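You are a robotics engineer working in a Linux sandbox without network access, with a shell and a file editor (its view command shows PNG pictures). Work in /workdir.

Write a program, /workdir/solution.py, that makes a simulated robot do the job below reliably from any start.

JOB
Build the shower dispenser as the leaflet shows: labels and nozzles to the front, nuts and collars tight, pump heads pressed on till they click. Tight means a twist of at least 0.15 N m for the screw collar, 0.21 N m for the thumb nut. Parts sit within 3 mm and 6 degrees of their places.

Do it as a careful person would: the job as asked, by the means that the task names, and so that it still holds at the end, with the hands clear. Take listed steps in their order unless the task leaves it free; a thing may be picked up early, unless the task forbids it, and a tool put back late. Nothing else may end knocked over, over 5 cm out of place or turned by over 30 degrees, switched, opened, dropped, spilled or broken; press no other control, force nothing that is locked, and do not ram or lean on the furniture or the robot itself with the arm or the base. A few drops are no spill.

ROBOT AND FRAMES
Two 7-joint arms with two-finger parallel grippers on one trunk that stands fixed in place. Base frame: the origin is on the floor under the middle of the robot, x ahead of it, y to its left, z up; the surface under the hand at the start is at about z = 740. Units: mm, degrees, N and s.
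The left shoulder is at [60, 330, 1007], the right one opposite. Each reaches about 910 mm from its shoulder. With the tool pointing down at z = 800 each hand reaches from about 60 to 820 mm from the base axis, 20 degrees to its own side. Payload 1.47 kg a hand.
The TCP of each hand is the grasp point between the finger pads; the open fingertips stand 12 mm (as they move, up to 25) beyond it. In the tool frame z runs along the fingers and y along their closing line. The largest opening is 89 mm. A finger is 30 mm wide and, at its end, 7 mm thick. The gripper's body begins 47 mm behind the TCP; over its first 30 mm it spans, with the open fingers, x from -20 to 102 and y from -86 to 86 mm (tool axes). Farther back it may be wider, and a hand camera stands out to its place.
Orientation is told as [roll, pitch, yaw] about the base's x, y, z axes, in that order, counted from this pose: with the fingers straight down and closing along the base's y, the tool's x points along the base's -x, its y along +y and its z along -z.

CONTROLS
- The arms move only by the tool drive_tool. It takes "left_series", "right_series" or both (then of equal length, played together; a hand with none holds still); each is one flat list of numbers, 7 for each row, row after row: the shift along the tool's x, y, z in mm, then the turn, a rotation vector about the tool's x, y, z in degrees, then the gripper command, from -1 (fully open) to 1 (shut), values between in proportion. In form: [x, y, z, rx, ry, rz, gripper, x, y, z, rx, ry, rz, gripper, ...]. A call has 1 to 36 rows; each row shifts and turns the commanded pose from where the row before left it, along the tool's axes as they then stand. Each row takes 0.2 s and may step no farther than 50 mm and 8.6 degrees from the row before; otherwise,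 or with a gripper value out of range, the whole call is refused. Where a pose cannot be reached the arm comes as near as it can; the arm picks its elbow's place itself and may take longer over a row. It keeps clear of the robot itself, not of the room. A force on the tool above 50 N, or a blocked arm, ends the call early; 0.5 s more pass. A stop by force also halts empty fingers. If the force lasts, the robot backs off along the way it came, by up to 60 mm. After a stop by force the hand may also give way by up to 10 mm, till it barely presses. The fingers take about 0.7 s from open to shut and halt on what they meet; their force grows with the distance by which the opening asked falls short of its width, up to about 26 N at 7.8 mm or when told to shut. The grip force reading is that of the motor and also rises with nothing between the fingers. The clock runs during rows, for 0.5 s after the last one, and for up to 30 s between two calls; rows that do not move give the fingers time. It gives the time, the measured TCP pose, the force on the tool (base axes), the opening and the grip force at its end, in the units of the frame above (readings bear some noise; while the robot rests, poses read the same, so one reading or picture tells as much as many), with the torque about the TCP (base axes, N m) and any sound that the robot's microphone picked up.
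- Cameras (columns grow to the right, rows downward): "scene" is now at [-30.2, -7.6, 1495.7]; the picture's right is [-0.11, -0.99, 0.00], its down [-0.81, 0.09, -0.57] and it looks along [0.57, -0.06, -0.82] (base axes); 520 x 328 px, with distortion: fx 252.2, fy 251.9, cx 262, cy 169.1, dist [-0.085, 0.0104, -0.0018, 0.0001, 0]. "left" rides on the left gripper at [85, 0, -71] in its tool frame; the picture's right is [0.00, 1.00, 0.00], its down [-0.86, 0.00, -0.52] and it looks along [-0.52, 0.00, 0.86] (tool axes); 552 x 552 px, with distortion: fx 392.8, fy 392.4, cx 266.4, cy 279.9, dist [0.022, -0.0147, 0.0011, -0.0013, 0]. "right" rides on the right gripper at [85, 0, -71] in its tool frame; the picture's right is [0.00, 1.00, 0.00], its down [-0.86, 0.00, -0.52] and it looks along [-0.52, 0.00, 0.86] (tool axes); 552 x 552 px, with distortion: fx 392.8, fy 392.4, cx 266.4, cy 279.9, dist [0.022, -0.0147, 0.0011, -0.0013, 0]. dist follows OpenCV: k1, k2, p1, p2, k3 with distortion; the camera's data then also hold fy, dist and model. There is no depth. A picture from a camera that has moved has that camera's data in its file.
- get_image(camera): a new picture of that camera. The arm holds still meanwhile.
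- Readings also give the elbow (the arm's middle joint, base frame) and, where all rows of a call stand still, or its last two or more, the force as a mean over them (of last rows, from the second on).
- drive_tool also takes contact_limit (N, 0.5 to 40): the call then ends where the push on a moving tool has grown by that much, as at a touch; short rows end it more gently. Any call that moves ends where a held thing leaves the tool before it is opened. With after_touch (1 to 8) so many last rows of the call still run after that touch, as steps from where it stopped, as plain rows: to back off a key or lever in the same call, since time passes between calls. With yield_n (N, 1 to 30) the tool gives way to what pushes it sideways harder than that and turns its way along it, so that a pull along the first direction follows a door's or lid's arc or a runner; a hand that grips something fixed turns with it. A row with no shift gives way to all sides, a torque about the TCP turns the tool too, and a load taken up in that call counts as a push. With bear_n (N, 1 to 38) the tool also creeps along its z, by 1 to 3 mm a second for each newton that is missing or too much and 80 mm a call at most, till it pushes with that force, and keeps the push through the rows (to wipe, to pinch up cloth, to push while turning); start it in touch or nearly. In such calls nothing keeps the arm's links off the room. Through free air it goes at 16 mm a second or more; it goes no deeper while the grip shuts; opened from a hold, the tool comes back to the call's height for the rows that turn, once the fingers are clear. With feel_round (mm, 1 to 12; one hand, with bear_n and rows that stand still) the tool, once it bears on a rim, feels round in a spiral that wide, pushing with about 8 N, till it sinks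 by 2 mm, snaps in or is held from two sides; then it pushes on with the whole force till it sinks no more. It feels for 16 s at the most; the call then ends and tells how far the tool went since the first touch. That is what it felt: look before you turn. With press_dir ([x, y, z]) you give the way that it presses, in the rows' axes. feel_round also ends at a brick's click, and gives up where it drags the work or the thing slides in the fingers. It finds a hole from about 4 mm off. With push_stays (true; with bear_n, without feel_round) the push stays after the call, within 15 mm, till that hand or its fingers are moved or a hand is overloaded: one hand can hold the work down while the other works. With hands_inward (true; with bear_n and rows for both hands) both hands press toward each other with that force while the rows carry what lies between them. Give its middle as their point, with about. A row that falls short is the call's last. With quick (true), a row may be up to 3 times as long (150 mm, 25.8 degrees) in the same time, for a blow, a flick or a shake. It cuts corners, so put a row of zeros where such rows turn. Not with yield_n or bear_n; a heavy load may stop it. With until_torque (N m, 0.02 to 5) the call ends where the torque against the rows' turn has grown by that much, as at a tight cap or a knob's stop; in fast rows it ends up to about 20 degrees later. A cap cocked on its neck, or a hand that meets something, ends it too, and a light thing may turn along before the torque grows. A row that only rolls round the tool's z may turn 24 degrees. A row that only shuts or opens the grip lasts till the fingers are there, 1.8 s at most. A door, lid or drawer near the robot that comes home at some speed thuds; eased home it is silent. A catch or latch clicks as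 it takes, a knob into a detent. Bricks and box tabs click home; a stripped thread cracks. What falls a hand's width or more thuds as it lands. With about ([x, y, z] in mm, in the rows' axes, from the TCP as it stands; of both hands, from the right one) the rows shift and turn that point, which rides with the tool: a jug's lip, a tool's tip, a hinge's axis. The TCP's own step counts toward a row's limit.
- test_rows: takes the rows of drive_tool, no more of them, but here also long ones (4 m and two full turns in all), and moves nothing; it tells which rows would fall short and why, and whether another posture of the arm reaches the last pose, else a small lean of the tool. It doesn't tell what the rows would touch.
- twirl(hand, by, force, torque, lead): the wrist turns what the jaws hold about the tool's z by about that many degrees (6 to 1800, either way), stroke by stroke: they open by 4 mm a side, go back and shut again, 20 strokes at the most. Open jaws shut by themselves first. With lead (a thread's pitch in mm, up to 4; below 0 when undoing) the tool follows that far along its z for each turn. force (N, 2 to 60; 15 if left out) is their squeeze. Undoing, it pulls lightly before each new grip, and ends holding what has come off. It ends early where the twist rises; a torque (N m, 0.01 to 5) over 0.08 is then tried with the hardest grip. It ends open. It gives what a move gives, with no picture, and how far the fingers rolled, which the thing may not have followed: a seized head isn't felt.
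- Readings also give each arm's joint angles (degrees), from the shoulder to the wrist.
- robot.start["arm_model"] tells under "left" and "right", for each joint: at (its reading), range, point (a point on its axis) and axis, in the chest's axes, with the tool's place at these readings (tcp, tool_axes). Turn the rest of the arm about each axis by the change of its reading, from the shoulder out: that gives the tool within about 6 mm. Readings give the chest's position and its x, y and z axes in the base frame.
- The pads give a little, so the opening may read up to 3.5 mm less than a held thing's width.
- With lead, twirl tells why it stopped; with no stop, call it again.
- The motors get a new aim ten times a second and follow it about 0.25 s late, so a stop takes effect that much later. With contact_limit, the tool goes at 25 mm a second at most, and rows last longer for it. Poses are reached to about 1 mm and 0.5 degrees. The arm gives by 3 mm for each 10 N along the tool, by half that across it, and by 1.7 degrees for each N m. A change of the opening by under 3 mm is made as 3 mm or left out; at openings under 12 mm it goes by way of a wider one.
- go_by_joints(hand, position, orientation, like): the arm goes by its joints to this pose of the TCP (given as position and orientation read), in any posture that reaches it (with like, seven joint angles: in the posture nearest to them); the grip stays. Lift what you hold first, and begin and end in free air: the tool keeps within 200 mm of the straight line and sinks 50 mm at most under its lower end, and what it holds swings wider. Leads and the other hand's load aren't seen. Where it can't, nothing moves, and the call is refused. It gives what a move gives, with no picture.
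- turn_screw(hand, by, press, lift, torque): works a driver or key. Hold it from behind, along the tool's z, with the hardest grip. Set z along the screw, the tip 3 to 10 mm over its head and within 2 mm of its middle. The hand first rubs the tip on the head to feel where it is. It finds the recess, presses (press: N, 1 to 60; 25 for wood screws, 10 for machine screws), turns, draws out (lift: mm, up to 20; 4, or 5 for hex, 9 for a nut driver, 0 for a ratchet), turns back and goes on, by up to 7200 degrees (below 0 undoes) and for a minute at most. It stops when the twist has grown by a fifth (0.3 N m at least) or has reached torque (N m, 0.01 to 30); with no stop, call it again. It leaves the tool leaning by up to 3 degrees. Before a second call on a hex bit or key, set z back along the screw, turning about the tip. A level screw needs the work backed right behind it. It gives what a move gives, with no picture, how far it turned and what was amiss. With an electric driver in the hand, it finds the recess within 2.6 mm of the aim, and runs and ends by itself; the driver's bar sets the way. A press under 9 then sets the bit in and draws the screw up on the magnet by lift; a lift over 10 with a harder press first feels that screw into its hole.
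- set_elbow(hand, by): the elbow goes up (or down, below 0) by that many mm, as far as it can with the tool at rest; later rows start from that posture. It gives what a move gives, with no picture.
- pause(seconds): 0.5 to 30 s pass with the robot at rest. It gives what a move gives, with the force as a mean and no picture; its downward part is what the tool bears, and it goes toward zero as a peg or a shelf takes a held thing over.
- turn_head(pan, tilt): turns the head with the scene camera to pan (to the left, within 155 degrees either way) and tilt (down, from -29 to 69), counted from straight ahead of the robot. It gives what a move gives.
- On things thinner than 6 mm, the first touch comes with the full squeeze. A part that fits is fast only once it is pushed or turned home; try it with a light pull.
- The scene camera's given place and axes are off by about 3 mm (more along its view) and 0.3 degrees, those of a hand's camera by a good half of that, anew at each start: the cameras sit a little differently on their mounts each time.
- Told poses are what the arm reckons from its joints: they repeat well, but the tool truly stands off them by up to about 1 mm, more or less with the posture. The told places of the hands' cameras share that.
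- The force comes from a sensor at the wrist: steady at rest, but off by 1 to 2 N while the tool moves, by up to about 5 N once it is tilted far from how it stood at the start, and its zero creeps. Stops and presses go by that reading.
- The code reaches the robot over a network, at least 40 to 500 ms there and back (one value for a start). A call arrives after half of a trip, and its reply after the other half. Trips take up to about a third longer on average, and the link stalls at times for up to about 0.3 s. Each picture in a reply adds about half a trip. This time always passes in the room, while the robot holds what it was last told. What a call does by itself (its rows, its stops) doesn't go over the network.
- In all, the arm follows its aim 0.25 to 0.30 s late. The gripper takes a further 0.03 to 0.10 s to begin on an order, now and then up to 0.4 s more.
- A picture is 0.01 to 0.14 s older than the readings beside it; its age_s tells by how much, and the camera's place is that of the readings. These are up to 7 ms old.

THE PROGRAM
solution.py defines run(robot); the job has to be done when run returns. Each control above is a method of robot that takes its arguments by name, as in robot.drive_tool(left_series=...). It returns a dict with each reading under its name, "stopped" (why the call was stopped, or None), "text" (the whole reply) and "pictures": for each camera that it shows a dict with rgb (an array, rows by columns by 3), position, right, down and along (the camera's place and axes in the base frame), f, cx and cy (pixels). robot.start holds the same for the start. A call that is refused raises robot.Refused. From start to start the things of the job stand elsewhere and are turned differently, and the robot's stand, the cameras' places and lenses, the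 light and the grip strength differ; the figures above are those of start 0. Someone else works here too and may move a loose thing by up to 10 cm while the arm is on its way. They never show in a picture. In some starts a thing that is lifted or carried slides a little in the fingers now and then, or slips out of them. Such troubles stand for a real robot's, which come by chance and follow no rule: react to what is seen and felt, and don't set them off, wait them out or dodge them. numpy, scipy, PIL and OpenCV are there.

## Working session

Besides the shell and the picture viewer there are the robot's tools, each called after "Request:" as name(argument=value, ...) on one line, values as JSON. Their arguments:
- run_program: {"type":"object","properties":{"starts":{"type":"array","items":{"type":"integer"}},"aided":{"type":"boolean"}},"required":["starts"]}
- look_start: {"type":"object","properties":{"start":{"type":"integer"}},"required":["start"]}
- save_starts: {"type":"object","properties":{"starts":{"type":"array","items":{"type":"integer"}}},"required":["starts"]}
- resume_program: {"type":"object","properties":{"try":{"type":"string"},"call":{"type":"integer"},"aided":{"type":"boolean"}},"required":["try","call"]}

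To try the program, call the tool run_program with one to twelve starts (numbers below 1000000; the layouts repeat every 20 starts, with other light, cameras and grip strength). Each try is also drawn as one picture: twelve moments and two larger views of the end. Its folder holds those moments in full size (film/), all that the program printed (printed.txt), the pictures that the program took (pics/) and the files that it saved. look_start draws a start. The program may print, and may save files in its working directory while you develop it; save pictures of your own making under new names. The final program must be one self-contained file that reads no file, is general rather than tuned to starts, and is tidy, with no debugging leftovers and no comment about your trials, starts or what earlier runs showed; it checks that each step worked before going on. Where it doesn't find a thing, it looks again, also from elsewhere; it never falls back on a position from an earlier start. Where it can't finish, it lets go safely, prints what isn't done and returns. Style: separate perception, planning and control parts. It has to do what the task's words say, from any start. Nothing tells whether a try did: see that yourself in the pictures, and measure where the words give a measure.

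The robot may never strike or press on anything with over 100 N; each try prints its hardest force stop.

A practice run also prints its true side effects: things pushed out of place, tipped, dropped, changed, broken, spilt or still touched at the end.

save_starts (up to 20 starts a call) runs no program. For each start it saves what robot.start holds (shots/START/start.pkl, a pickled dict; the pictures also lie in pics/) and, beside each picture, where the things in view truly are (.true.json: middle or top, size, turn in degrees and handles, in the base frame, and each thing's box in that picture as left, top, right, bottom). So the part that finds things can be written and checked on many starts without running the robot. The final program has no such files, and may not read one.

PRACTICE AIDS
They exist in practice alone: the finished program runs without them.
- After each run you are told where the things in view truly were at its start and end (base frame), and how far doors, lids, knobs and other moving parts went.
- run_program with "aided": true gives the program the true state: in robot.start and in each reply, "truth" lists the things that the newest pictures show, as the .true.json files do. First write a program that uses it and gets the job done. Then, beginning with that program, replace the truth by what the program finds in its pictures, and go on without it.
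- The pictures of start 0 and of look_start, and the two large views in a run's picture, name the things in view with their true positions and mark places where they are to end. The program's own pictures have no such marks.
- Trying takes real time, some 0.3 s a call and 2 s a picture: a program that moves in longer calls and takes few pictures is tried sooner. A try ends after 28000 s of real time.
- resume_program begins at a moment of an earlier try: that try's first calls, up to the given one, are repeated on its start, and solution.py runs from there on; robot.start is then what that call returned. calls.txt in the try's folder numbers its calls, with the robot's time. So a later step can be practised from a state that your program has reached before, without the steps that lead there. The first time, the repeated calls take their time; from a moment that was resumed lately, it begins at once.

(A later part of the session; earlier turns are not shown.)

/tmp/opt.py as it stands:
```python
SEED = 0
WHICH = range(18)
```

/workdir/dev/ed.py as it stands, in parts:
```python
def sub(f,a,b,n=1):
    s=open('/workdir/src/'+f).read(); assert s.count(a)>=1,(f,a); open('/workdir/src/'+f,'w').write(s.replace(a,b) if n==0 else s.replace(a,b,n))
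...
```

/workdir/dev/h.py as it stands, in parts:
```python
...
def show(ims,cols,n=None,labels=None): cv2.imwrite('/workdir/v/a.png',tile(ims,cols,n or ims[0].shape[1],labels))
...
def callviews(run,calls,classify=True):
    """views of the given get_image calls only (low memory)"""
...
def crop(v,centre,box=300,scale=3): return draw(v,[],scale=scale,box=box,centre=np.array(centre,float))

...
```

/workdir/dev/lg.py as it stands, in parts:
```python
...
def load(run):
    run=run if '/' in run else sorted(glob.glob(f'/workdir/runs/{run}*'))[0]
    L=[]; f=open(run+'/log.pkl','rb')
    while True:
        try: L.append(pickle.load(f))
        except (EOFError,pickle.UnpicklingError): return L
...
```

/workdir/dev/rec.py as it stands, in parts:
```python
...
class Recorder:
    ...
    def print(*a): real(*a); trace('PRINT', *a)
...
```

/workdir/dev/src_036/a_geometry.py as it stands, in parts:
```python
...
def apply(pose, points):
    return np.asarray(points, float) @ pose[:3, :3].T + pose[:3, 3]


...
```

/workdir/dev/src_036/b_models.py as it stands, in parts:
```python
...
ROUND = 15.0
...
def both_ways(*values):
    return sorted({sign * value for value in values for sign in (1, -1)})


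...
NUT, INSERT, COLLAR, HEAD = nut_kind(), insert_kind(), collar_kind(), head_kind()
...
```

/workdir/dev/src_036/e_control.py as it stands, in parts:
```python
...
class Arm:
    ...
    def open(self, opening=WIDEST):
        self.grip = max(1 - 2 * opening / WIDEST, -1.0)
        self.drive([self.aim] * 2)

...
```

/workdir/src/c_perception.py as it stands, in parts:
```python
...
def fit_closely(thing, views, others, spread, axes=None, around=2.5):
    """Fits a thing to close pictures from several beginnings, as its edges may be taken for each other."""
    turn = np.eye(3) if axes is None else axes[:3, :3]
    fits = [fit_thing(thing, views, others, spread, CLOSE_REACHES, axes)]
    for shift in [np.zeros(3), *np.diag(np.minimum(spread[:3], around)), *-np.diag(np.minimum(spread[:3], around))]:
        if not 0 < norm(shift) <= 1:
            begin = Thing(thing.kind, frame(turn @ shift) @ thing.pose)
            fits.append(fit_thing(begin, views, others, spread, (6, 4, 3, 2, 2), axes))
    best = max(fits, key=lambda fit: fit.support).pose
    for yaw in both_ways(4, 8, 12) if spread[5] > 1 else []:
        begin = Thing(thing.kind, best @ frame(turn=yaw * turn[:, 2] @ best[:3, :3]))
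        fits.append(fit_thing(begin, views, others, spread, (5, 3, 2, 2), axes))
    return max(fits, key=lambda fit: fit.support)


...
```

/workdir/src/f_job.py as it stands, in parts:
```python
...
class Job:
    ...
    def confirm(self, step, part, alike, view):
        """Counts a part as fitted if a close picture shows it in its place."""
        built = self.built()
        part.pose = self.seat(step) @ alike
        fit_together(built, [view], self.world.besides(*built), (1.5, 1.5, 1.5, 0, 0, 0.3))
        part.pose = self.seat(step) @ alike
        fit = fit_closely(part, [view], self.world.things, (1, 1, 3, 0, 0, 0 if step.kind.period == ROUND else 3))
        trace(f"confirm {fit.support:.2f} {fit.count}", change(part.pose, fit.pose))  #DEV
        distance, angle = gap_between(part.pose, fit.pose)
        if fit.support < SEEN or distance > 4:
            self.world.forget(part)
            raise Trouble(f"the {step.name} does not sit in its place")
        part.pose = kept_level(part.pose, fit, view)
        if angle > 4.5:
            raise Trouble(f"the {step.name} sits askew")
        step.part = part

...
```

Request:
run_program(starts=[49,50,51,52,53,54], aided=false)

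```text
start 49: the program ran to its end; ended at 1976 s after 929 calls; force stops 0; side effects: none; picture: runs/037_start49/film.png
truly, at the start (base frame, mm): shampoo refill bottle middle [673.0, 239.0, 801.0], turned 69.0 degrees; pump insert middle [478.0, -449.0, 815.0], turned -66.0 degrees; shampoo tag middle [371.0, 347.0, 765.0], turned -89.0 degrees; conditioner refill bottle middle [484.0, 430.0, 801.0], turned -165.0 degrees; pump insert middle [528.0, -427.0, 815.0], turned -66.0 degrees; conditioner tag middle [369.0, 457.0, 765.0], turned -89.0 degrees; body wash refill bottle middle [276.0, 65.0, 801.0], turned -3.0 degrees; pump insert middle [579.0, -405.0, 815.0], turned -66.0 degrees; body wash tag middle [370.0, 402.0, 765.0], turned -89.0 degrees; locking bar middle [398.0, 9.0, 754.0], turned -90.0 degrees; screw collar middle [349.0, -219.0, 748.0], turned -98.0 degrees; pump head middle [483.0, -186.0, 749.0], turned -66.0 degrees; screw collar middle [357.0, -339.0, 748.0], turned -101.0 degrees; pump head middle [567.0, -271.0, 749.0], turned -13.0 degrees; screw collar middle [272.0, -368.0, 748.0], turned -3.0 degrees; pump head middle [409.0, -226.0, 749.0], turned -53.0 degrees
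truly, at the end (base frame, mm): shampoo refill bottle middle [522.0, 68.0, 807.0], turned -89.0 degrees; pump insert middle [522.0, 69.0, 838.0], turned -75.0 degrees; shampoo tag middle [473.0, 69.0, 766.0], turned 90.0 degrees; conditioner refill bottle middle [522.0, 0.0, 807.0], turned -89.0 degrees; pump insert middle [523.0, 0.0, 838.0], turned -74.0 degrees; conditioner tag middle [474.0, 0.0, 766.0], turned 90.0 degrees; body wash refill bottle middle [522.0, -68.0, 807.0], turned -89.0 degrees; pump insert middle [522.0, -68.0, 838.0], turned -89.0 degrees; body wash tag middle [474.0, -68.0, 766.0], turned 90.0 degrees; locking bar middle [523.0, 0.0, 849.0], turned -90.0 degrees; screw collar middle [522.0, 68.0, 865.0], turned -107.0 degrees; pump head middle [510.0, -68.0, 903.0], turned -89.0 degrees; screw collar middle [522.0, 0.0, 865.0], turned -91.0 degrees; pump head middle [511.0, 0.0, 903.0], turned -90.0 degrees; screw collar middle [522.0, -68.0, 865.0], turned -34.0 degrees; pump head middle [510.0, 69.0, 903.0], turned -90.0 degrees
The dispenser is built.

start 50: the program ran to its end; ended at 3446 s after 1666 calls; force stops 0; side effects: none; picture: runs/037_start50/film.png
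truly, at the start (base frame, mm): shampoo refill bottle middle [372.0, 273.0, 801.0], turned 62.0 degrees; pump insert middle [367.0, -378.0, 815.0], turned -80.0 degrees; shampoo tag middle [286.0, 301.0, 765.0], turned -84.0 degrees; conditioner refill bottle middle [454.0, 194.0, 801.0], turned 129.0 degrees; pump insert middle [421.0, -369.0, 815.0], turned -80.0 degrees; conditioner tag middle [275.0, 411.0, 765.0], turned -84.0 degrees; body wash refill bottle middle [441.0, 418.0, 801.0], turned -158.0 degrees; pump insert middle [475.0, -360.0, 815.0], turned -80.0 degrees; body wash tag middle [281.0, 356.0, 765.0], turned -84.0 degrees; locking bar middle [308.0, 83.0, 754.0], turned -88.0 degrees; screw collar middle [298.0, -173.0, 748.0], turned -88.0 degrees; pump head middle [546.0, -219.0, 749.0], turned -81.0 degrees; screw collar middle [270.0, -228.0, 748.0], turned -88.0 degrees; pump head middle [461.0, -208.0, 749.0], turned 116.0 degrees; screw collar middle [230.0, -281.0, 748.0], turned 83.0 degrees; pump head middle [242.0, -110.0, 749.0], turned -56.0 degrees
truly, at the end (base frame, mm): shampoo refill bottle middle [472.0, 68.0, 807.0], turned -89.0 degrees; pump insert middle [473.0, -68.0, 838.0], turned 96.0 degrees; shampoo tag middle [424.0, 69.0, 766.0], turned 90.0 degrees; conditioner refill bottle middle [472.0, 0.0, 807.0], turned -89.0 degrees; pump insert middle [472.0, 68.0, 838.0], turned -105.0 degrees; conditioner tag middle [424.0, 0.0, 766.0], turned 90.0 degrees; body wash refill bottle middle [472.0, -68.0, 807.0], turned -88.0 degrees; pump insert middle [472.0, 0.0, 838.0], turned -101.0 degrees; body wash tag middle [425.0, -68.0, 766.0], turned 90.0 degrees; locking bar middle [472.0, -1.0, 849.0], turned 90.0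 degrees; screw collar middle [472.0, -68.0, 865.0], turned -102.0 degrees; pump head middle [461.0, -68.0, 903.0], turned -90.0 degrees; screw collar middle [472.0, 0.0, 865.0], turned -122.0 degrees; pump head middle [461.0, 0.0, 903.0], turned -90.0 degrees; screw collar middle [472.0, 68.0, 865.0], turned 74.0 degrees; pump head middle [460.0, 67.0, 903.0], turned -90.0 degrees
Trouble: the right arm stopped in row 7 (right hand): the held thing left the tool; the commanded pose is now the measured one.
Trouble: the right arm stopped in row 36 (right hand): the held thing left the tool; the commanded pose is now the measured one.
The dispenser is built.

start 51: the program ran to its end; ended at 2139 s after 888 calls; force stops 0; side effects: none; picture: runs/037_start51/film.png
truly, at the start (base frame, mm): shampoo refill bottle middle [445.0, 355.0, 801.0], turned -106.0 degrees; pump insert middle [479.0, -359.0, 815.0], turned -117.0 degrees; shampoo tag middle [298.0, 323.0, 765.0], turned -102.0 degrees; conditioner refill bottle middle [589.0, 70.0, 801.0], turned 1.0 degrees; pump insert middle [528.0, -384.0, 815.0], turned -117.0 degrees; conditioner tag middle [321.0, 430.0, 765.0], turned -102.0 degrees; body wash refill bottle middle [502.0, 221.0, 801.0], turned 146.0 degrees; pump insert middle [577.0, -409.0, 815.0], turned -117.0 degrees; body wash tag middle [309.0, 376.0, 765.0], turned -102.0 degrees; locking bar middle [315.0, 51.0, 754.0], turned -110.0 degrees; screw collar middle [288.0, -211.0, 748.0], turned -85.0 degrees; pump head middle [623.0, -179.0, 749.0], turned -102.0 degrees; screw collar middle [279.0, -274.0, 748.0], turned -91.0 degrees; pump head middle [558.0, -205.0, 749.0], turned -98.0 degrees; screw collar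 middle [360.0, -394.0, 748.0], turned -22.0 degrees; pump head middle [381.0, -247.0, 749.0], turned -9.0 degrees
truly, at the end (base frame, mm): shampoo refill bottle middle [522.0, 68.0, 807.0], turned -88.0 degrees; pump insert middle [523.0, 68.0, 838.0], turned -134.0 degrees; shampoo tag middle [474.0, 68.0, 766.0], turned 90.0 degrees; conditioner refill bottle middle [522.0, 0.0, 807.0], turned -89.0 degrees; pump insert middle [522.0, -68.0, 838.0], turned -137.0 degrees; conditioner tag middle [474.0, 0.0, 766.0], turned 90.0 degrees; body wash refill bottle middle [522.0, -68.0, 807.0], turned -91.0 degrees; pump insert middle [522.0, 0.0, 838.0], turned -134.0 degrees; body wash tag middle [474.0, -68.0, 766.0], turned 90.0 degrees; locking bar middle [522.0, -1.0, 849.0], turned -90.0 degrees; screw collar middle [522.0, 0.0, 865.0], turned -101.0 degrees; pump head middle [511.0, -68.0, 903.0], turned -90.0 degrees; screw collar middle [522.0, 68.0, 865.0], turned -106.0 degrees; pump head middle [511.0, 68.0, 903.0], turned -90.0 degrees; screw collar middle [522.0, -68.0, 865.0], turned -49.0 degrees; pump head middle [511.0, 0.0, 903.0], turned -90.0 degrees
The dispenser is built.

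start 52: the program ran to its end; ended at 2474 s after 1167 calls; force stops 0; side effects: none; picture: runs/037_start52/film.png
truly, at the start (base frame, mm): shampoo refill bottle middle [227.0, 242.0, 801.0], turned 18.0 degrees; pump insert middle [414.0, -377.0, 815.0], turned -82.0 degrees; shampoo tag middle [340.0, 385.0, 765.0], turned -63.0 degrees; conditioner refill bottle middle [418.0, 548.0, 801.0], turned -58.0 degrees; pump insert middle [468.0, -370.0, 815.0], turned -82.0 degrees; conditioner tag middle [290.0, 483.0, 765.0], turned -63.0 degrees; body wash refill bottle middle [510.0, 220.0, 801.0], turned -10.0 degrees; pump insert middle [523.0, -362.0, 815.0], turned -82.0 degrees; body wash tag middle [315.0, 434.0, 765.0], turned -63.0 degrees; locking bar middle [329.0, 95.0, 754.0], turned -102.0 degrees; screw collar middle [244.0, -122.0, 748.0], turned -88.0 degrees; pump head middle [539.0, -79.0, 749.0], turned -158.0 degrees; screw collar middle [260.0, -221.0, 748.0], turned -70.0 degrees; pump head middle [405.0, -265.0, 749.0], turned 29.0 degrees; screw collar middle [327.0, -370.0, 748.0], turned 59.0 degrees; pump head middle [480.0, -216.0, 749.0], turned -5.0 degrees
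truly, at the end (base frame, mm): shampoo refill bottle middle [472.0, 118.0, 807.0], turned -89.0 degrees; pump insert middle [472.0, 118.0, 838.0], turned -107.0 degrees; shampoo tag middle [424.0, 118.0, 766.0], turned 90.0 degrees; conditioner refill bottle middle [472.0, 50.0, 807.0], turned -92.0 degrees; pump insert middle [471.0, -18.0, 838.0], turned -104.0 degrees; conditioner tag middle [424.0, 50.0, 766.0], turned 90.0 degrees; body wash refill bottle middle [472.0, -18.0, 807.0], turned -90.0 degrees; pump insert middle [472.0, 50.0, 838.0], turned -105.0 degrees; body wash tag middle [425.0, -18.0, 766.0], turned 90.0 degrees; locking bar middle [472.0, 50.0, 849.0], turned -90.0 degrees; screw collar middle [472.0, 50.0, 865.0], turned -107.0 degrees; pump head middle [461.0, 50.0, 903.0], turned -90.0 degrees; screw collar middle [472.0, 118.0, 865.0], turned -91.0 degrees; pump head middle [460.0, -18.0, 903.0], turned -91.0 degrees; screw collar middle [472.0, -18.0, 865.0], turned 26.0 degrees; pump head middle [461.0, 118.0, 903.0], turned -90.0 degrees
Trouble: the right arm stopped in row 22 (right hand): the held thing left the tool; the commanded pose is now the measured one.
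Trouble: the head of the green bottle sits askew.
The dispenser is built.

start 53: the program ran to its end; ended at 2274 s after 1166 calls; force stops 0; side effects: none; picture: runs/037_start53/film.png
truly, at the start (base frame, mm): shampoo refill bottle middle [459.0, 166.0, 801.0], turned 96.0 degrees; pump insert middle [460.0, -511.0, 815.0], turned -67.0 degrees; shampoo tag middle [257.0, 201.0, 765.0], turned -93.0 degrees; conditioner refill bottle middle [556.0, -149.0, 801.0], turned 168.0 degrees; pump insert middle [511.0, -490.0, 815.0], turned -67.0 degrees; conditioner tag middle [262.0, 311.0, 765.0], turned -93.0 degrees; body wash refill bottle middle [336.0, 329.0, 801.0], turned 170.0 degrees; pump insert middle [562.0, -469.0, 815.0], turned -67.0 degrees; body wash tag middle [260.0, 256.0, 765.0], turned -93.0 degrees; locking bar middle [246.0, -48.0, 754.0], turned -96.0 degrees; screw collar middle [232.0, -270.0, 748.0], turned -151.0 degrees; pump head middle [482.0, -362.0, 749.0], turned -31.0 degrees; screw collar middle [315.0, -424.0, 748.0], turned -75.0 degrees; pump head middle [491.0, -291.0, 749.0], turned -110.0 degrees; screw collar middle [284.0, -356.0, 748.0], turned -77.0 degrees; pump head middle [322.0, -273.0, 749.0], turned -75.0 degrees
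truly, at the end (base frame, mm): shampoo refill bottle middle [472.0, -32.0, 807.0], turned -88.0 degrees; shampoo tag middle [424.0, -31.0, 766.0], turned 90.0 degrees; conditioner refill bottle middle [472.0, -100.0, 807.0], turned -90.0 degrees; conditioner tag middle [423.0, -101.0, 766.0], turned 90.0 degrees; body wash refill bottle middle [472.0, -168.0, 807.0], turned -89.0 degrees; body wash tag middle [423.0, -168.0, 766.0], turned 90.0 degrees; locking bar middle [471.0, -101.0, 849.0], turned -90.0 degrees; screw collar middle [472.0, -32.0, 865.0], turned -152.0 degrees; pump head middle [461.0, -100.0, 903.0], turned -90.0 degrees; screw collar middle [472.0, -100.0, 865.0], turned -95.0 degrees; pump head middle [462.0, -168.0, 904.0], turned -91.0 degrees; screw collar middle [472.0, -168.0, 865.0], turned -105.0 degrees; pump head middle [461.0, -32.0, 903.0], turned -90.0 degrees; thumb nut middle [472.0, 22.0, 859.0], turned -19.0 degrees; thumb nut middle [472.0, -222.0, 859.0], turned -166.0 degrees; pump block middle [511.0, -489.0, 792.0], turned 23.0 degrees
Trouble: the right arm stopped in row 30 (right hand): the held thing left the tool; the commanded pose is now the measured one.
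The dispenser is built.

start 54: the program ran to its end; ended at 2591 s after 1191 calls; force stops 0; side effects: none; picture: runs/037_start54/film.png
truly, at the start (base frame, mm): shampoo refill bottle middle [570.0, 141.0, 801.0], turned -156.0 degrees; pump insert middle [719.0, -446.0, 815.0], turned -64.0 degrees; shampoo tag middle [564.0, 287.0, 765.0], turned -66.0 degrees; conditioner refill bottle middle [673.0, 292.0, 801.0], turned -155.0 degrees; conditioner tag middle [519.0, 387.0, 765.0], turned -66.0 degrees; body wash refill bottle middle [764.0, 378.0, 801.0], turned -107.0 degrees; body wash tag middle [541.0, 337.0, 765.0], turned -66.0 degrees; locking bar middle [480.0, 9.0, 754.0], turned -84.0 degrees; screw collar middle [523.0, -348.0, 748.0], turned -102.0 degrees; pump head middle [687.0, -248.0, 749.0], turned 100.0 degrees; screw collar middle [484.0, -212.0, 748.0], turned -61.0 degrees; pump head middle [618.0, -331.0, 749.0], turned -128.0 degrees; screw collar middle [443.0, -389.0, 748.0], turned -113.0 degrees; pump head middle [495.0, -278.0, 749.0], turned -12.0 degrees; thumb nut middle [657.0, 147.0, 747.0], turned 52.0 degrees; thumb nut middle [572.0, -203.0, 747.0], turned -55.0 degrees
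truly, at the end (base frame, mm): shampoo refill bottle middle [672.0, 18.0, 807.0], turned -89.0 degrees; pump insert middle [672.0, 18.0, 838.0], turned -73.0 degrees; shampoo tag middle [624.0, 17.0, 766.0], turned -90.0 degrees; conditioner refill bottle middle [672.0, -50.0, 807.0], turned -90.0 degrees; pump insert middle [672.0, -49.0, 838.0], turned -76.0 degrees; conditioner tag middle [624.0, -49.0, 766.0], turned -90.0 degrees; body wash refill bottle middle [672.0, -118.0, 807.0], turned -88.0 degrees; pump insert middle [672.0, -118.0, 838.0], turned -78.0 degrees; body wash tag middle [625.0, -119.0, 766.0], turned -90.0 degrees; locking bar middle [672.0, -50.0, 849.0], turned 90.0 degrees; screw collar middle [672.0, -118.0, 865.0], turned -164.0 degrees; pump head middle [661.0, -118.0, 903.0], turned -90.0 degrees; screw collar middle [672.0, 18.0, 865.0], turned -73.0 degrees; pump head middle [660.0, 18.0, 903.0], turned -90.0 degrees; screw collar middle [672.0, -50.0, 865.0], turned -139.0 degrees; pump head middle [660.0, -50.0, 903.0], turned -89.0 degrees
Trouble: the blue bottle sits askew.
The dispenser is built.
```

```bash
cd /workdir; python3 dev/st.py 037 | cut -c1-200 | grep -E "==|!!|CONF| f | F |R " | head -40; for s in 52 54; do n=$(grep -n askew runs/037_start$s/trace.txt | head -1 | cut -d: -f1); sed -n "$((n-14)),$((n+12))p" runs/037_start$s/trace.txt | cut -c1-150; echo; done
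```

```text
== 037_start49
477 collar orange r h11.6[0.2,0.2] h10.2[0.4,0.1] F h5.9[-0.8,-2.5]
857 blue tag l HELD0.97[-2.,,,0.,,-0.2] h1.6[0.1,-0.2] !!dispenser is built.
== 037_start50
130 green l h14.3[-0.4,0.] h14.1[0.,-0.3] F h-0.7[-0.2,1.1]
605 insert green r HEARD thud !!the right arm stopped in row
1329 collar blue r h11.3[0.4,0.3] h11.0[0.8,0.3] F h6.1[-1.,-2.]
1595 blue tag l HELD0.97[-1.4,,0.,,-5.1] h16.1[-0.6,-0.1] h0.5[0.1,-0.7] !!dispenser is built.
== 037_start51
491 collar green l h11.1[0.4,-0.2] h11.2[1.3,-0.8] F h6.3[-2.1,1.4]
813 blue tag l HELD0.97[-3.,,,0.,,,0.5] h0.3[-0.2,-0.2] !!dispenser is built.
== 037_start52
646 collar orange l h11.2[0.,-1.] h9.9[0.1,-1.1] F h5.8[1.1,1.8]
820 head green r h6.2[0.6,0.] h-0.7[0.5,0.1]* CONF0.81[-0.4,0.2,-0.4,0.,0.,9.3] !!the head of the green bottle
1100 blue tag l HELD1.00[-5.1,,0.1,,0.6] h0.2[-0.2,-0.1] !!dispenser is built.
== 037_start53
438 insert blue r HEARD thud !!the right arm stopped in row HEARD thud
606 collar orange r HELD0.96[0.9,0.,,4.5] h13.0[0.7,0.4] h12.8[1.,0.4] F h7.2[-0.2,-0.8]
1096 blue tag l HELD1.00[-2.1,,0.,,,0.3] h-0.5[0.1,1.2] !!dispenser is built.
== 037_start54
199 blue l HELD0.74[,0.,,,0.,,-2.1] h-0.5[1.2,0.3] CONF0.87[0.1,0.6,-0.3,0.,0.,6.8] !!the blue bottle sits askew.
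309 blue r h0.4[-0.3,1.4] CONF0.92[1.,-0.5,-2.9,0.,0.,-2.3]
1121 blue tag l HELD1.00[-3.9,-0.2,,1.2] h0.2[0.3,-0.4] CONF0.74[0.,-0.2,0.,0.,0.,4.1] !!dispenser is built.
831 sight 0.71 0.67 154 [0.2,-0.4,0.9,0.,0.,15.2]
835 sight 0.72 0.75 151 [0.3,-0.2,0.7,0.,0.,0.1]
837 width 22.1 [-0.1,0.4,-0.2,0.1,-0.1,-0.2]
839 gripped 0.80 [0.6,-0.3,0.6] [-0.2,0.,0.,0.,0.,0.3]
840 route [[356, -171, 792], [237, -55, 792], [254, -48, 802], [321, -18, 802], [355, -3, 822], [372, 5, 862], [389, 12, 912], [422, 28, 952], [456, 4
846 held 0.80 0.80 102 [0.1,0.,0.1,0.,0.,-0.3] [0.,0.,0.2] [0.,-0.8,0.1]
846 built 0.71 988 [0.1,-0.2,0.5,0.,0.,0.2]
846 on 1.00 19 [-0.1,-0.3,0.1] [-0.1,-0.3]
852 held 0.76 0.76 102 [-0.2,0.,0.3,0.,0.,0.1] [0.,0.,0.1] [0.,-0.1,-0.2]
852 built 0.69 1917 [-0.1,0.1,0.3,0.,0.,0.]
852 on 0.95 39 [-0.1,0.,0.3] [0.1,0.]
857 touch h=6.2 [0.6,0.] [0.,-0.3,1.2] 
858 touch h=-0.7 [0.5,0.1] [0.,-0.3,0.4] snap
862 confirm 0.81 100 [-0.4,0.2,-0.4,0.,0.,9.3]
862 PRINT Trouble: the head of the green bottle sits askew.
921 survey 23 []
922 PLAN head of the green bottle left 0.1 [461.2,47.9,903.2] 0.0 tilt 0.0
927 sight 0.87 0.86 154 [0.,0.7,-0.5,0.,0.,5.6]
933 sight 0.85 0.86 153 [0.1,-0.1,0.,0.,0.,0.8]
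940 sight 0.86 0.87 150 [0.,0.,0.1,0.,0.,-0.3]
945 width 22.1 [0.6,-0.5,0.3,0.1,0.3,-0.2]
947 gripped 0.85 [-0.3,-0.2,0.4] [0.,-0.1,0.,0.,0.,-0.3]
952 touch h=0.1 [-0.6,0.2] [-1.,0.,2.] 
953 touch h=-2.3 [1.7,-0.2] [-2.8,2.7,17.5] 
957 confirm 0.84 100 [-0.5,-0.1,-0.3,0.,0.,-0.1]
961 PLAN head of the blue bottle right 3.3 [404.9,-266.,749.2] 0.0 tilt 0.0
966 sight 0.75 0.75 151 [0.6,0.1,0.2,0.,0.,-0.4]

198 label [np.float64(1.0), np.float64(0.008492130228938133), None, None]
199 PLAN blue bottle left 10.4 [763.,377.3,801.] 0.0 tilt 30.0
204 sight 0.80 0.79 188 [0.6,0.1,-0.7,0.,0.,-0.7]
210 sight 0.79 0.79 188 [0.,0.1,-0.2,0.,0.,0.1]
217 sight 0.75 0.72 183 [0.,0.,0.3,0.,0.,0.3]
222 width 46.0 [-0.6,0.3,0.6,0.,0.2,0.5]
224 gripped 0.62 [-0.4,0.2,-0.3] [0.3,-0.1,0.,0.,0.,0.]
225 route [[758, 379, 861], [673, 225, 861], [663, 207, 881], [635, 156, 881], [626, 139, 891], [485, -119, 891], [665, -119, 891], [665, -119, 884]]
234 held 0.74 0.73 152 [0.,0.,-2.1,0.,0.,0.2] [0.1,0.,-1.9] [-0.1,0.1,-0.3]
234 built 0.64 237 [-0.4,0.2,-0.4,0.,0.,0.3]
240 held 0.79 0.75 152 [0.,0.1,1.7,0.,0.,0.2] [-0.1,0.1,1.6] [-0.1,0.1,-0.2]
240 built 0.60 435 [0.,0.1,-0.8,0.,0.,0.]
245 touch h=-0.5 [1.2,0.3] [-0.5,0.4,-2.1] 
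249 confirm 0.87 30 [0.1,0.6,-0.3,0.,0.,6.8]
249 PRINT Trouble: the blue bottle sits askew.
308 survey 23 []
309 PLAN blue bottle right 2.0 [671.8,-118.4,807.] 0.0 tilt 0.0
314 sight 0.78 0.76 144 [-0.2,-0.4,-1.7,0.,0.,-7.1]
320 sight 0.77 0.78 139 [0.1,-1.,-1.7,0.,0.,-0.2]
327 sight 0.74 0.72 125 [0.1,-0.9,-1.5,0.,0.,0.]
332 width 46.0 [0.2,-0.2,0.1,0.1,-0.3,-0.1]
334 gripped 0.69 [0.,-1.2,-1.3] [-0.1,0.,0.,0.,0.,0.]
339 touch h=0.4 [-0.3,1.4] [-0.3,0.4,0.2] 
343 confirm 0.92 13 [1.,-0.5,-2.9,0.,0.,-2.3]
347 PLAN locking bar right 2.0 [479.1,9.,754.3] 0.0 tilt 0.0
352 sight 0.88 0.88 223 [-0.4,-0.1,-1.6,0.,0.,0.3]
355 sight 0.82 0.83 223 [0.3,-1.2,-1.5,0.,0.,0.]
```

```bash
cd /workdir; cat > /tmp/a.py <<'EOF'
exec(open('/workdir/dev/h.py').read())
V=callviews('037_start52',[839,852,862,927]); ims=[]
for c in (839,852,862,927):
    v=V[c]; ims.append(crop(v,apply(v.tool,(0,0,20)) if c<860 else (467,50,903),box=480,scale=2.5))
show(ims,4,400)
L=load('037_start52')
for i in range(853,866):
    n,kw,r=L[i]
    if 'right_position' in r: print(i,n,np.round(r['right_position'],1),np.round(r['right_orientation'],1),r['right_gripper_width'],r['right_force'],r.get('heard'))
EOF
OMP_NUM_THREADS=1 python3 /tmp/a.py; sed -n 820,840p runs/037_start52/calls.txt >/dev/null;  awk '($1>=820 && $1<=835)' runs/037_start52/trace.txt | cut -c1-140
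```

```text
853 drive_tool [473.6  50.1 935.6] [ 0.4 -0.2  0. ] 21.8 [0.5, -0.3, -0.3] None
854 drive_tool [472.9  49.4 935.4] [-0.1 -0.3 -0.6] 21.8 [0.4, -0.5, -0.2] None
855 drive_tool [473.5  49.7 936.4] [-0.2  0.3  0. ] 21.8 [0.4, -0.2, -0.3] None
856 drive_tool [473.7  49.8 935.9] [ 0.4 -0.2  0. ] 21.8 [0.6, -0.2, -0.2] None
857 drive_tool [473.8  49.7 928.5] [ 0.4 -0.2  0. ] 21.8 [0.0, -0.3, 1.2] None
858 drive_tool [473.7  49.8 921.6] [ 0.7 -0.4 -0.1] 21.8 [0.0, -0.3, 0.4] snap
859 drive_tool [472.9  49.9 921.6] [ 0.2 -0.5 -0.1] 35.5 [0.6, -0.2, -0.2] None
860 drive_tool [472.8  49.4 956.9] [ 0.2 -0.5 -0.1] 35.5 [0.6, 0.1, -0.4] None
861 pause [472.9  49.4 956.5] [ 0.2 -0.5 -0.1] 35.5 [0.5, 0.1, -0.3] None
863 pause [472.9  49.5 956.6] [ 0.2 -0.5 -0.1] 35.5 [0.5, 0.0, -0.3] None
864 drive_tool [472.9  49.5 956.6] [ 0.2 -0.5 -0.1] 43.5 [0.6, 0.0, -0.4] None
865 drive_tool [ 329.5 -479.6 1100.5] [ -0.2   0.1 -70.2] 43.5 [0.6, 0.0, -0.3] None
820 PLAN head of the green bottle right 0.8 [365.1,-180.1,749.3] 0.2 tilt 0.0
825 sight 0.71 0.71 154 [-0.2,0.9,0.9,0.,0.,6.2]
831 sight 0.71 0.67 154 [0.2,-0.4,0.9,0.,0.,15.2]
835 sight 0.72 0.75 151 [0.3,-0.2,0.7,0.,0.,0.1]
```

View /workdir/v/a.png

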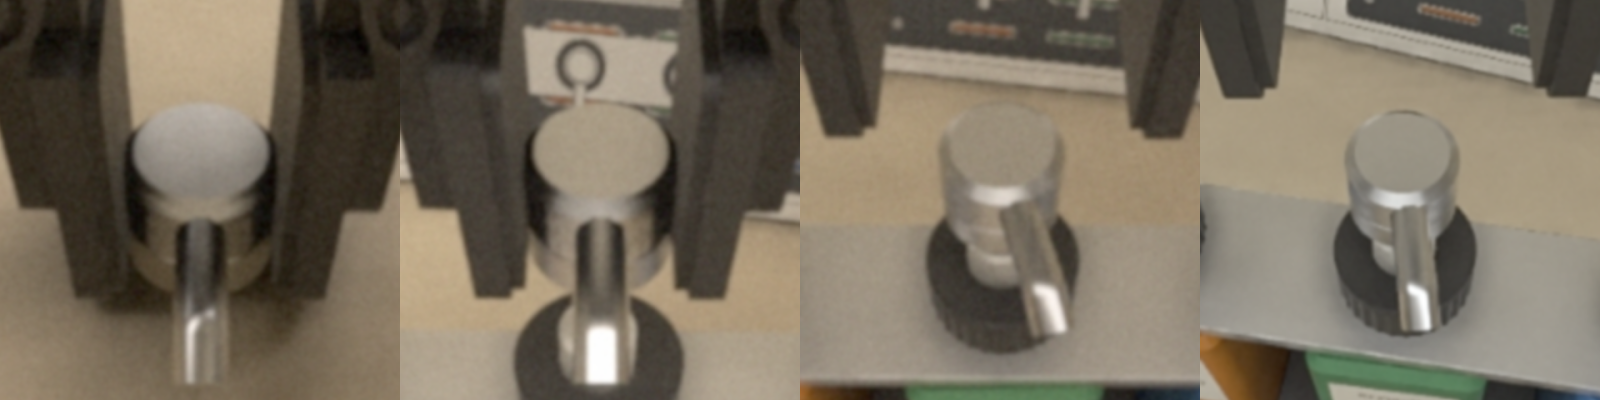

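```bash
cd /workdir; cat > /tmp/e.py <<'EOF'
exec(open('/workdir/dev/ed.py').read())
sub('c_perception.py','both_ways(4, 8, 12) if spread[5] > 1','both_ways(4, 8, 12, 16, 20, 25) if spread[5] > 1')
sub('f_job.py','(1, 1, 3, 0, 0, 0 if step.kind.period == ROUND else 3))','(1, 1, 3, 0, 0, 3 * (step.kind is HEAD)))')
EOF
python3 /tmp/e.py; printf 'SEED = 1\ndef pick(rng): return set(rng.choice(18, 5, replace=False).tolist())\n' > /tmp/opt.py; dev/build.sh "/tmp/opt.py dev/inject.py"
```

```text
2256 solution.py
```

Request:
run_program(starts=[2,5,7,9,12,16], aided=true)

```text
start 2: the program ran to its end; ended at 4463 s after 2064 calls; force stops 0; side effects: none; picture: runs/038_start2/film.png
truly, at the start (base frame, mm): shampoo refill bottle middle [555.0, 189.0, 801.0], turned -9.0 degrees; pump insert middle [571.0, -495.0, 815.0], turned -55.0 degrees; shampoo tag middle [340.0, 213.0, 765.0], turned -80.0 degrees; conditioner refill bottle middle [594.0, 277.0, 801.0], turned 11.0 degrees; pump insert middle [616.0, -463.0, 815.0], turned -55.0 degrees; conditioner tag middle [322.0, 321.0, 765.0], turned -80.0 degrees; body wash refill bottle middle [456.0, 283.0, 801.0], turned -32.0 degrees; body wash tag middle [331.0, 267.0, 765.0], turned -80.0 degrees; locking bar middle [346.0, -8.0, 754.0], turned -99.0 degrees; screw collar middle [358.0, -241.0, 748.0], turned 82.0 degrees; pump head middle [596.0, -261.0, 749.0], turned -73.0 degrees; screw collar middle [332.0, -328.0, 748.0], turned -114.0 degrees; pump head middle [580.0, -357.0, 749.0], turned -52.0 degrees; screw collar middle [440.0, -348.0, 748.0], turned -60.0 degrees; pump head middle [478.0, -252.0, 749.0], turned -40.0 degrees; thumb nut middle [437.0, 189.0, 747.0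], turned 62.0 degrees
truly, at the end (base frame, mm): shampoo refill bottle middle [572.0, 18.0, 807.0], turned -89.0 degrees; pump insert middle [572.0, 18.0, 838.0], turned -59.0 degrees; shampoo tag middle [524.0, 17.0, 766.0], turned 90.0 degrees; conditioner refill bottle middle [572.0, -50.0, 807.0], turned -90.0 degrees; conditioner tag middle [524.0, -50.0, 766.0], turned 90.0 degrees; body wash refill bottle middle [572.0, -118.0, 807.0], turned -90.0 degrees; pump insert middle [572.0, -50.0, 838.0], turned -76.0 degrees; body wash tag middle [524.0, -118.0, 766.0], turned 90.0 degrees; locking bar middle [571.0, -51.0, 849.0], turned -90.0 degrees; screw collar middle [572.0, 18.0, 865.0], turned 77.0 degrees; pump head middle [561.0, -50.0, 903.0], turned -90.0 degrees; screw collar middle [572.0, -118.0, 865.0], turned -103.0 degrees; pump head middle [561.0, -118.0, 903.0], turned -89.0 degrees; screw collar middle [572.0, -50.0, 865.0], turned -103.0 degrees; pump head middle [561.0, 18.0, 903.0], turned -89.0 degrees; thumb nut middle [572.0, -172.0, 859.0], turned 23.0 degrees
Trouble: the thumb nut is no longer where it was.
Trouble: injected.
Trouble: the left arm stopped in row 12 (left hand): the held thing left the tool; the commanded pose is now the measured one.
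Trouble: injected.
Trouble: injected.
Trouble: injected.
Trouble: the right arm stopped in row 27 (right hand): the held thing left the tool; the commanded pose is now the measured one.
Trouble: injected.
undone []

start 5: the program ran to its end; ended at 4217 s after 2141 calls; force stops 0; side effects: none; picture: runs/038_start5/film.png
truly, at the start (base frame, mm): shampoo refill bottle middle [590.0, 240.0, 801.0], turned 63.0 degrees; pump insert middle [444.0, -358.0, 815.0], turned -88.0 degrees; shampoo tag middle [434.0, 425.0, 765.0], turned -123.0 degrees; conditioner refill bottle middle [656.0, 55.0, 801.0], turned -7.0 degrees; pump insert middle [499.0, -356.0, 815.0], turned -88.0 degrees; conditioner tag middle [495.0, 517.0, 765.0], turned -123.0 degrees; body wash refill bottle middle [631.0, 333.0, 801.0], turned 49.0 degrees; pump insert middle [554.0, -354.0, 815.0], turned -88.0 degrees; body wash tag middle [464.0, 471.0, 765.0], turned -123.0 degrees; locking bar middle [389.0, 91.0, 754.0], turned -78.0 degrees; screw collar middle [418.0, -249.0, 748.0], turned -122.0 degrees; pump head middle [572.0, -110.0, 749.0], turned -87.0 degrees; screw collar middle [355.0, -199.0, 748.0], turned -87.0 degrees; pump head middle [545.0, -203.0, 749.0], turned -153.0 degrees; screw collar middle [315.0, -275.0, 748.0], turned -86.0 degrees; pump head middle [447.0, -177.0, 749.0], turned -14.0 degrees
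truly, at the end (base frame, mm): shampoo refill bottle middle [571.0, 119.0, 807.0], turned -90.0 degrees; pump insert middle [571.0, 118.0, 838.0], turned -105.0 degrees; shampoo tag middle [434.0, 425.0, 765.0], turned -123.0 degrees; conditioner refill bottle middle [572.0, 50.0, 807.0], turned -90.0 degrees; pump insert middle [444.0, -34.0, 754.0], turned -80.0 degrees; conditioner tag middle [495.0, 517.0, 765.0], turned -123.0 degrees; body wash refill bottle middle [572.0, -18.0, 807.0], turned -90.0 degrees; pump insert middle [572.0, 50.0, 838.0], turned -105.0 degrees; body wash tag middle [464.0, 471.0, 765.0], turned -123.0 degrees; locking bar middle [572.0, 51.0, 849.0], turned 90.0 degrees; screw collar middle [417.0, -249.0, 748.0], turned -121.0 degrees; pump head middle [439.0, 300.0, 749.0], turned 180.0 degrees; screw collar middle [355.0, -199.0, 748.0], turned -87.0 degrees; pump head middle [545.0, -203.0, 749.0], turned -153.0 degrees; screw collar middle [315.0, -275.0, 748.0], turned -86.0 degrees; pump head middle [449.0, -174.0, 749.0], turned -10.0 degrees
Trouble: injected.
Trouble: the left arm stopped in row 4 (left hand): the held thing left the tool; the commanded pose is now the measured one.
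Trouble: injected.
Trouble: the left arm stopped in row 5 (left hand): the held thing left the tool; the commanded pose is now the measured one.
Trouble: the right arm stopped in row 12 (right hand): the held thing left the tool; the commanded pose is now the measured one.
Trouble: injected.
Trouble: the pump insert is no longer where it was.
Trouble: the pump insert is no longer where it was.
Trouble: the pump insert is no longer where it was.
Trouble: the pump insert is no longer where it was.
Trouble: the pump insert is no longer where it was.
Trouble: the pump insert is no longer where it was.
Trouble: injected.
Trouble: no pump insert is to be found.
Trouble: no pump insert is to be found.
undone ['insert of the blue bottle', 'collar of the orange bottle', 'collar of the green bottle', 'collar of the blue bottle']

start 7: the program ran to its end; ended at 4234 s after 2190 calls; force stops 0; side effects: none; picture: runs/038_start7/film.png
truly, at the start (base frame, mm): shampoo refill bottle middle [426.0, 485.0, 801.0], turned 98.0 degrees; pump insert middle [533.0, -339.0, 815.0], turned -81.0 degrees; shampoo tag middle [280.0, 346.0, 765.0], turned -103.0 degrees; conditioner refill bottle middle [413.0, 392.0, 801.0], turned -4.0 degrees; pump insert middle [587.0, -330.0, 815.0], turned -81.0 degrees; conditioner tag middle [304.0, 454.0, 765.0], turned -103.0 degrees; body wash refill bottle middle [549.0, 273.0, 801.0], turned -59.0 degrees; pump insert middle [642.0, -322.0, 815.0], turned -81.0 degrees; body wash tag middle [292.0, 400.0, 765.0], turned -103.0 degrees; locking bar middle [295.0, 91.0, 754.0], turned -89.0 degrees; screw collar middle [279.0, -137.0, 748.0], turned -92.0 degrees; pump head middle [469.0, -104.0, 749.0],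 turned -100.0 degrees; screw collar middle [356.0, -202.0, 748.0], turned -100.0 degrees; pump head middle [583.0, -165.0, 749.0], turned -159.0 degrees; screw collar middle [318.0, -332.0, 748.0], turned -72.0 degrees; pump head middle [365.0, -90.0, 749.0], turned -110.0 degrees
truly, at the end (base frame, mm): shampoo refill bottle middle [522.0, 118.0, 807.0], turned -89.0 degrees; shampoo tag middle [474.0, 118.0, 766.0], turned 90.0 degrees; conditioner refill bottle middle [522.0, 50.0, 807.0], turned -90.0 degrees; conditioner tag middle [473.0, 50.0, 766.0], turned 90.0 degrees; body wash refill bottle middle [522.0, -18.0, 807.0], turned -88.0 degrees; body wash tag middle [474.0, -18.0, 766.0], turned 90.0 degrees; locking bar middle [522.0, 50.0, 849.0], turned 90.0 degrees; screw collar middle [522.0, 50.0, 865.0], turned -104.0 degrees; pump head middle [511.0, -18.0, 903.0], turned -90.0 degrees; screw collar middle [522.0, 118.0, 865.0], turned -121.0 degrees; pump head middle [511.0, 50.0, 903.0], turned -91.0 degrees; screw collar middle [522.0, -18.0, 865.0], turned -120.0 degrees; pump head middle [511.0, 118.0, 903.0], turned -90.0 degrees; thumb nut middle [522.0, -72.0, 859.0], turned -104.0 degrees; thumb nut middle [522.0, 172.0, 859.0], turned 77.0 degrees; tag block middle [288.0, 400.0, 750.0], turned -103.0 degrees
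Trouble: the thumb nut is no longer where it was.
Trouble: injected.
Trouble: injected.
Trouble: the pump insert is no longer where it was.
Trouble: the pump insert is no longer where it was.
Trouble: the pump insert is no longer where it was.
Trouble: injected.
Trouble: injected.
Trouble: injected.
undone []

start 9: the program ran to its end; ended at 3900 s after 2100 calls; force stops 1, the hardest at 53 N; side effects: none; picture: runs/038_start9/film.png
truly, at the start (base frame, mm): shampoo refill bottle middle [673.0, 239.0, 801.0], turned 69.0 degrees; pump insert middle [478.0, -449.0, 815.0], turned -66.0 degrees; shampoo tag middle [371.0, 347.0, 765.0], turned -89.0 degrees; conditioner refill bottle middle [484.0, 430.0, 801.0], turned -165.0 degrees; pump insert middle [528.0, -427.0, 815.0], turned -66.0 degrees; conditioner tag middle [369.0, 457.0, 765.0], turned -89.0 degrees; body wash refill bottle middle [276.0, 65.0, 801.0], turned -3.0 degrees; pump insert middle [579.0, -405.0, 815.0], turned -66.0 degrees; body wash tag middle [370.0, 402.0, 765.0], turned -89.0 degrees; locking bar middle [398.0, 9.0, 754.0], turned -90.0 degrees; screw collar middle [349.0, -219.0, 748.0], turned -98.0 degrees; pump head middle [483.0, -186.0, 749.0], turned -66.0 degrees; screw collar middle [357.0, -339.0, 748.0], turned -101.0 degrees; pump head middle [567.0, -271.0, 749.0], turned -13.0 degrees; screw collar middle [272.0, -368.0, 748.0], turned -3.0 degrees; pump head middle [408.0, -226.0, 749.0], turned -53.0 degrees
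truly, at the end (base frame, mm): shampoo refill bottle middle [522.0, 68.0, 807.0], turned -88.0 degrees; shampoo tag middle [474.0, 67.0, 766.0], turned 90.0 degrees; conditioner refill bottle middle [522.0, 0.0, 807.0], turned -89.0 degrees; conditioner tag middle [475.0, 0.0, 766.0], turned 90.0 degrees; body wash refill bottle middle [522.0, -68.0, 807.0], turned -89.0 degrees; body wash tag middle [369.0, 401.0, 765.0], turned -89.0 degrees; locking bar middle [522.0, -1.0, 849.0], turned 90.0 degrees; screw collar middle [522.0, 68.0, 865.0], turned -108.0 degrees; pump head middle [511.0, 0.0, 903.0], turned -90.0 degrees; screw collar middle [522.0, 0.0, 865.0], turned -148.0 degrees; pump head middle [511.0, 68.0, 903.0], turned -90.0 degrees; screw collar middle [522.0, -68.0, 865.0], turned -34.0 degrees; pump head middle [511.0, -69.0, 903.0], turned -90.0 degrees; thumb nut middle [522.0, -122.0, 859.0], turned -105.0 degrees; thumb nut middle [522.0, 122.0, 859.0], turned -104.0 degrees; tag block middle [370.0, 401.0, 750.0], turned -89.0 degrees
Trouble: injected.
Trouble: injected.
Trouble: the left arm stopped in row 15 (left hand): the held thing left the tool; the commanded pose is now the measured one.
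Trouble: the left arm stopped in row 3 (left hand): the force on the tool passed its limit at 53 N (the readings are from after the stop); the commanded pose is now the measured one.
Trouble: the right arm stopped in row 8 (right hand): the held thing left the tool; the commanded pose is now the measured one.
Trouble: the right arm stopped in row 22 (right hand): the held thing left the tool; the commanded pose is now the measured one.
Trouble: the pump insert is no longer where it was.
Trouble: injected.
Trouble: injected.
Trouble: the right arm stopped in row 20 (right hand): the arm was blocked (forearm on something outside); the commanded pose is now the measured one.
Trouble: injected.
undone []

start 12: the program ran to its end; ended at 1918 s after 1037 calls; force stops 0; side effects: none; picture: runs/038_start12/film.png
truly, at the start (base frame, mm): shampoo refill bottle middle [227.0, 242.0, 801.0], turned 18.0 degrees; pump insert middle [414.0, -377.0, 815.0], turned -82.0 degrees; shampoo tag middle [340.0, 385.0, 765.0], turned -63.0 degrees; conditioner refill bottle middle [418.0, 548.0, 801.0], turned -58.0 degrees; pump insert middle [468.0, -370.0, 815.0], turned -82.0 degrees; conditioner tag middle [290.0, 483.0, 765.0], turned -63.0 degrees; body wash refill bottle middle [510.0, 220.0, 801.0], turned -10.0 degrees; pump insert middle [523.0, -362.0, 815.0], turned -82.0 degrees; body wash tag middle [315.0, 434.0, 765.0], turned -63.0 degrees; locking bar middle [329.0, 95.0, 754.0], turned -102.0 degrees; screw collar middle [244.0, -122.0, 748.0], turned -88.0 degrees; pump head middle [539.0, -79.0, 749.0], turned -158.0 degrees; screw collar middle [260.0, -221.0, 748.0], turned -70.0 degrees; pump head middle [405.0, -265.0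, 749.0], turned 29.0 degrees; screw collar middle [327.0, -370.0, 748.0], turned 59.0 degrees; pump head middle [480.0, -216.0, 749.0], turned -5.0 degrees
truly, at the end (base frame, mm): shampoo refill bottle middle [472.0, 118.0, 807.0], turned -90.0 degrees; pump insert middle [414.0, -377.0, 815.0], turned -82.0 degrees; shampoo tag middle [340.0, 385.0, 765.0], turned -63.0 degrees; conditioner refill bottle middle [500.0, 435.0, 801.0], turned 91.0 degrees; pump insert middle [468.0, -370.0, 815.0], turned -82.0 degrees; conditioner tag middle [290.0, 483.0, 765.0], turned -63.0 degrees; body wash refill bottle middle [510.0, 220.0, 801.0], turned -10.0 degrees; pump insert middle [523.0, -362.0, 815.0], turned -82.0 degrees; body wash tag middle [315.0, 434.0, 765.0], turned -63.0 degrees; locking bar middle [315.0, 123.0, 754.0], turned -92.0 degrees; screw collar middle [244.0, -122.0, 748.0], turned -88.0 degrees; pump head middle [566.0, -22.0, 749.0], turned -168.0 degrees; screw collar middle [260.0, -221.0, 748.0], turned -70.0 degrees; pump head middle [405.0, -265.0, 749.0], turned 29.0 degrees; screw collar middle [327.0, -370.0, 748.0], turned 59.0 degrees; pump head middle [480.0, -216.0, 749.0], turned -5.0 degrees
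Trouble: injected.
Trouble: the pump head is no longer where it was.
Trouble: the green bottle does not go in.
Trouble: the green bottle does not go in.
Trouble: the green bottle does not go in.
undone ['green bottle', 'blue bottle', 'locking bar', 'left thumb nut', 'right thumb nut', 'insert of the orange bottle', 'insert of the green bottle', 'insert of the blue bottle', 'collar of the orange bottle', 'collar of the green bottle', 'collar of the blue bottle', 'head of the orange bottle', 'head of the green bottle']

start 16: the program ran to its end; ended at 2473 s after 1339 calls; force stops 0; side effects: none; picture: runs/038_start16/film.png
truly, at the start (base frame, mm): shampoo refill bottle middle [578.0, 324.0, 801.0], turned -25.0 degrees; pump insert middle [657.0, -487.0, 815.0], turned -57.0 degrees; shampoo tag middle [406.0, 205.0, 765.0], turned -76.0 degrees; conditioner refill bottle middle [709.0, 240.0, 801.0], turned 39.0 degrees; conditioner tag middle [380.0, 312.0, 765.0], turned -76.0 degrees; body wash refill bottle middle [593.0, 142.0, 801.0], turned 16.0 degrees; body wash tag middle [393.0, 258.0, 765.0], turned -76.0 degrees; locking bar middle [445.0, -67.0, 754.0], turned -88.0 degrees; screw collar middle [445.0, -269.0, 748.0], turned -125.0 degrees; pump head middle [653.0, -313.0, 749.0], turned -41.0 degrees; screw collar middle [391.0, -377.0, 748.0], turned -59.0 degrees; pump head middle [578.0, -341.0, 749.0], turned -96.0 degrees; screw collar middle [457.0, -390.0, 748.0], turned -78.0 degrees; pump head middle [576.0, -280.0, 749.0], turned -48.0 degrees; thumb nut middle [537.0, 1.0, 747.0], turned 75.0 degrees; thumb nut middle [376.0, -196.0, 747.0], turned -114.0 degrees
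truly, at the end (base frame, mm): shampoo refill bottle middle [622.0, -32.0, 807.0], turned -90.0 degrees; pump insert middle [623.0, -32.0, 838.0], turned -75.0 degrees; shampoo tag middle [406.0, 205.0, 765.0], turned -76.0 degrees; conditioner refill bottle middle [621.0, -100.0, 807.0], turned -90.0 degrees; pump insert middle [649.0, -195.0, 826.0], turned 146.0 degrees; conditioner tag middle [380.0, 312.0, 765.0], turned -76.0 degrees; body wash refill bottle middle [622.0, -169.0, 807.0], turned -91.0 degrees; pump insert middle [621.0, -101.0, 838.0], turned -76.0 degrees; body wash tag middle [393.0, 258.0, 765.0], turned -76.0 degrees; locking bar middle [622.0, -101.0, 849.0], turned 90.0 degrees; screw collar middle [445.0, -269.0, 748.0], turned -125.0 degrees; pump head middle [653.0, -313.0, 749.0], turned -41.0 degrees; screw collar middle [391.0, -377.0, 748.0], turned -59.0 degrees; pump head middle [578.0, -341.0, 749.0], turned -96.0 degrees; screw collar middle [457.0, -390.0, 748.0], turned -78.0 degrees; pump head middle [411.0, -480.0, 749.0], turned -90.0 degrees
Trouble: injected.
Trouble: injected.
Trouble: the pump insert is no longer where it was.
Trouble: no pump insert is to be found.
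Trouble: no pump insert is to be found.
undone ['insert of the blue bottle', 'collar of the orange bottle', 'collar of the green bottle', 'collar of the blue bottle', 'head of the orange bottle', 'head of the green bottle', 'head of the blue bottle', 'orange tag']
```

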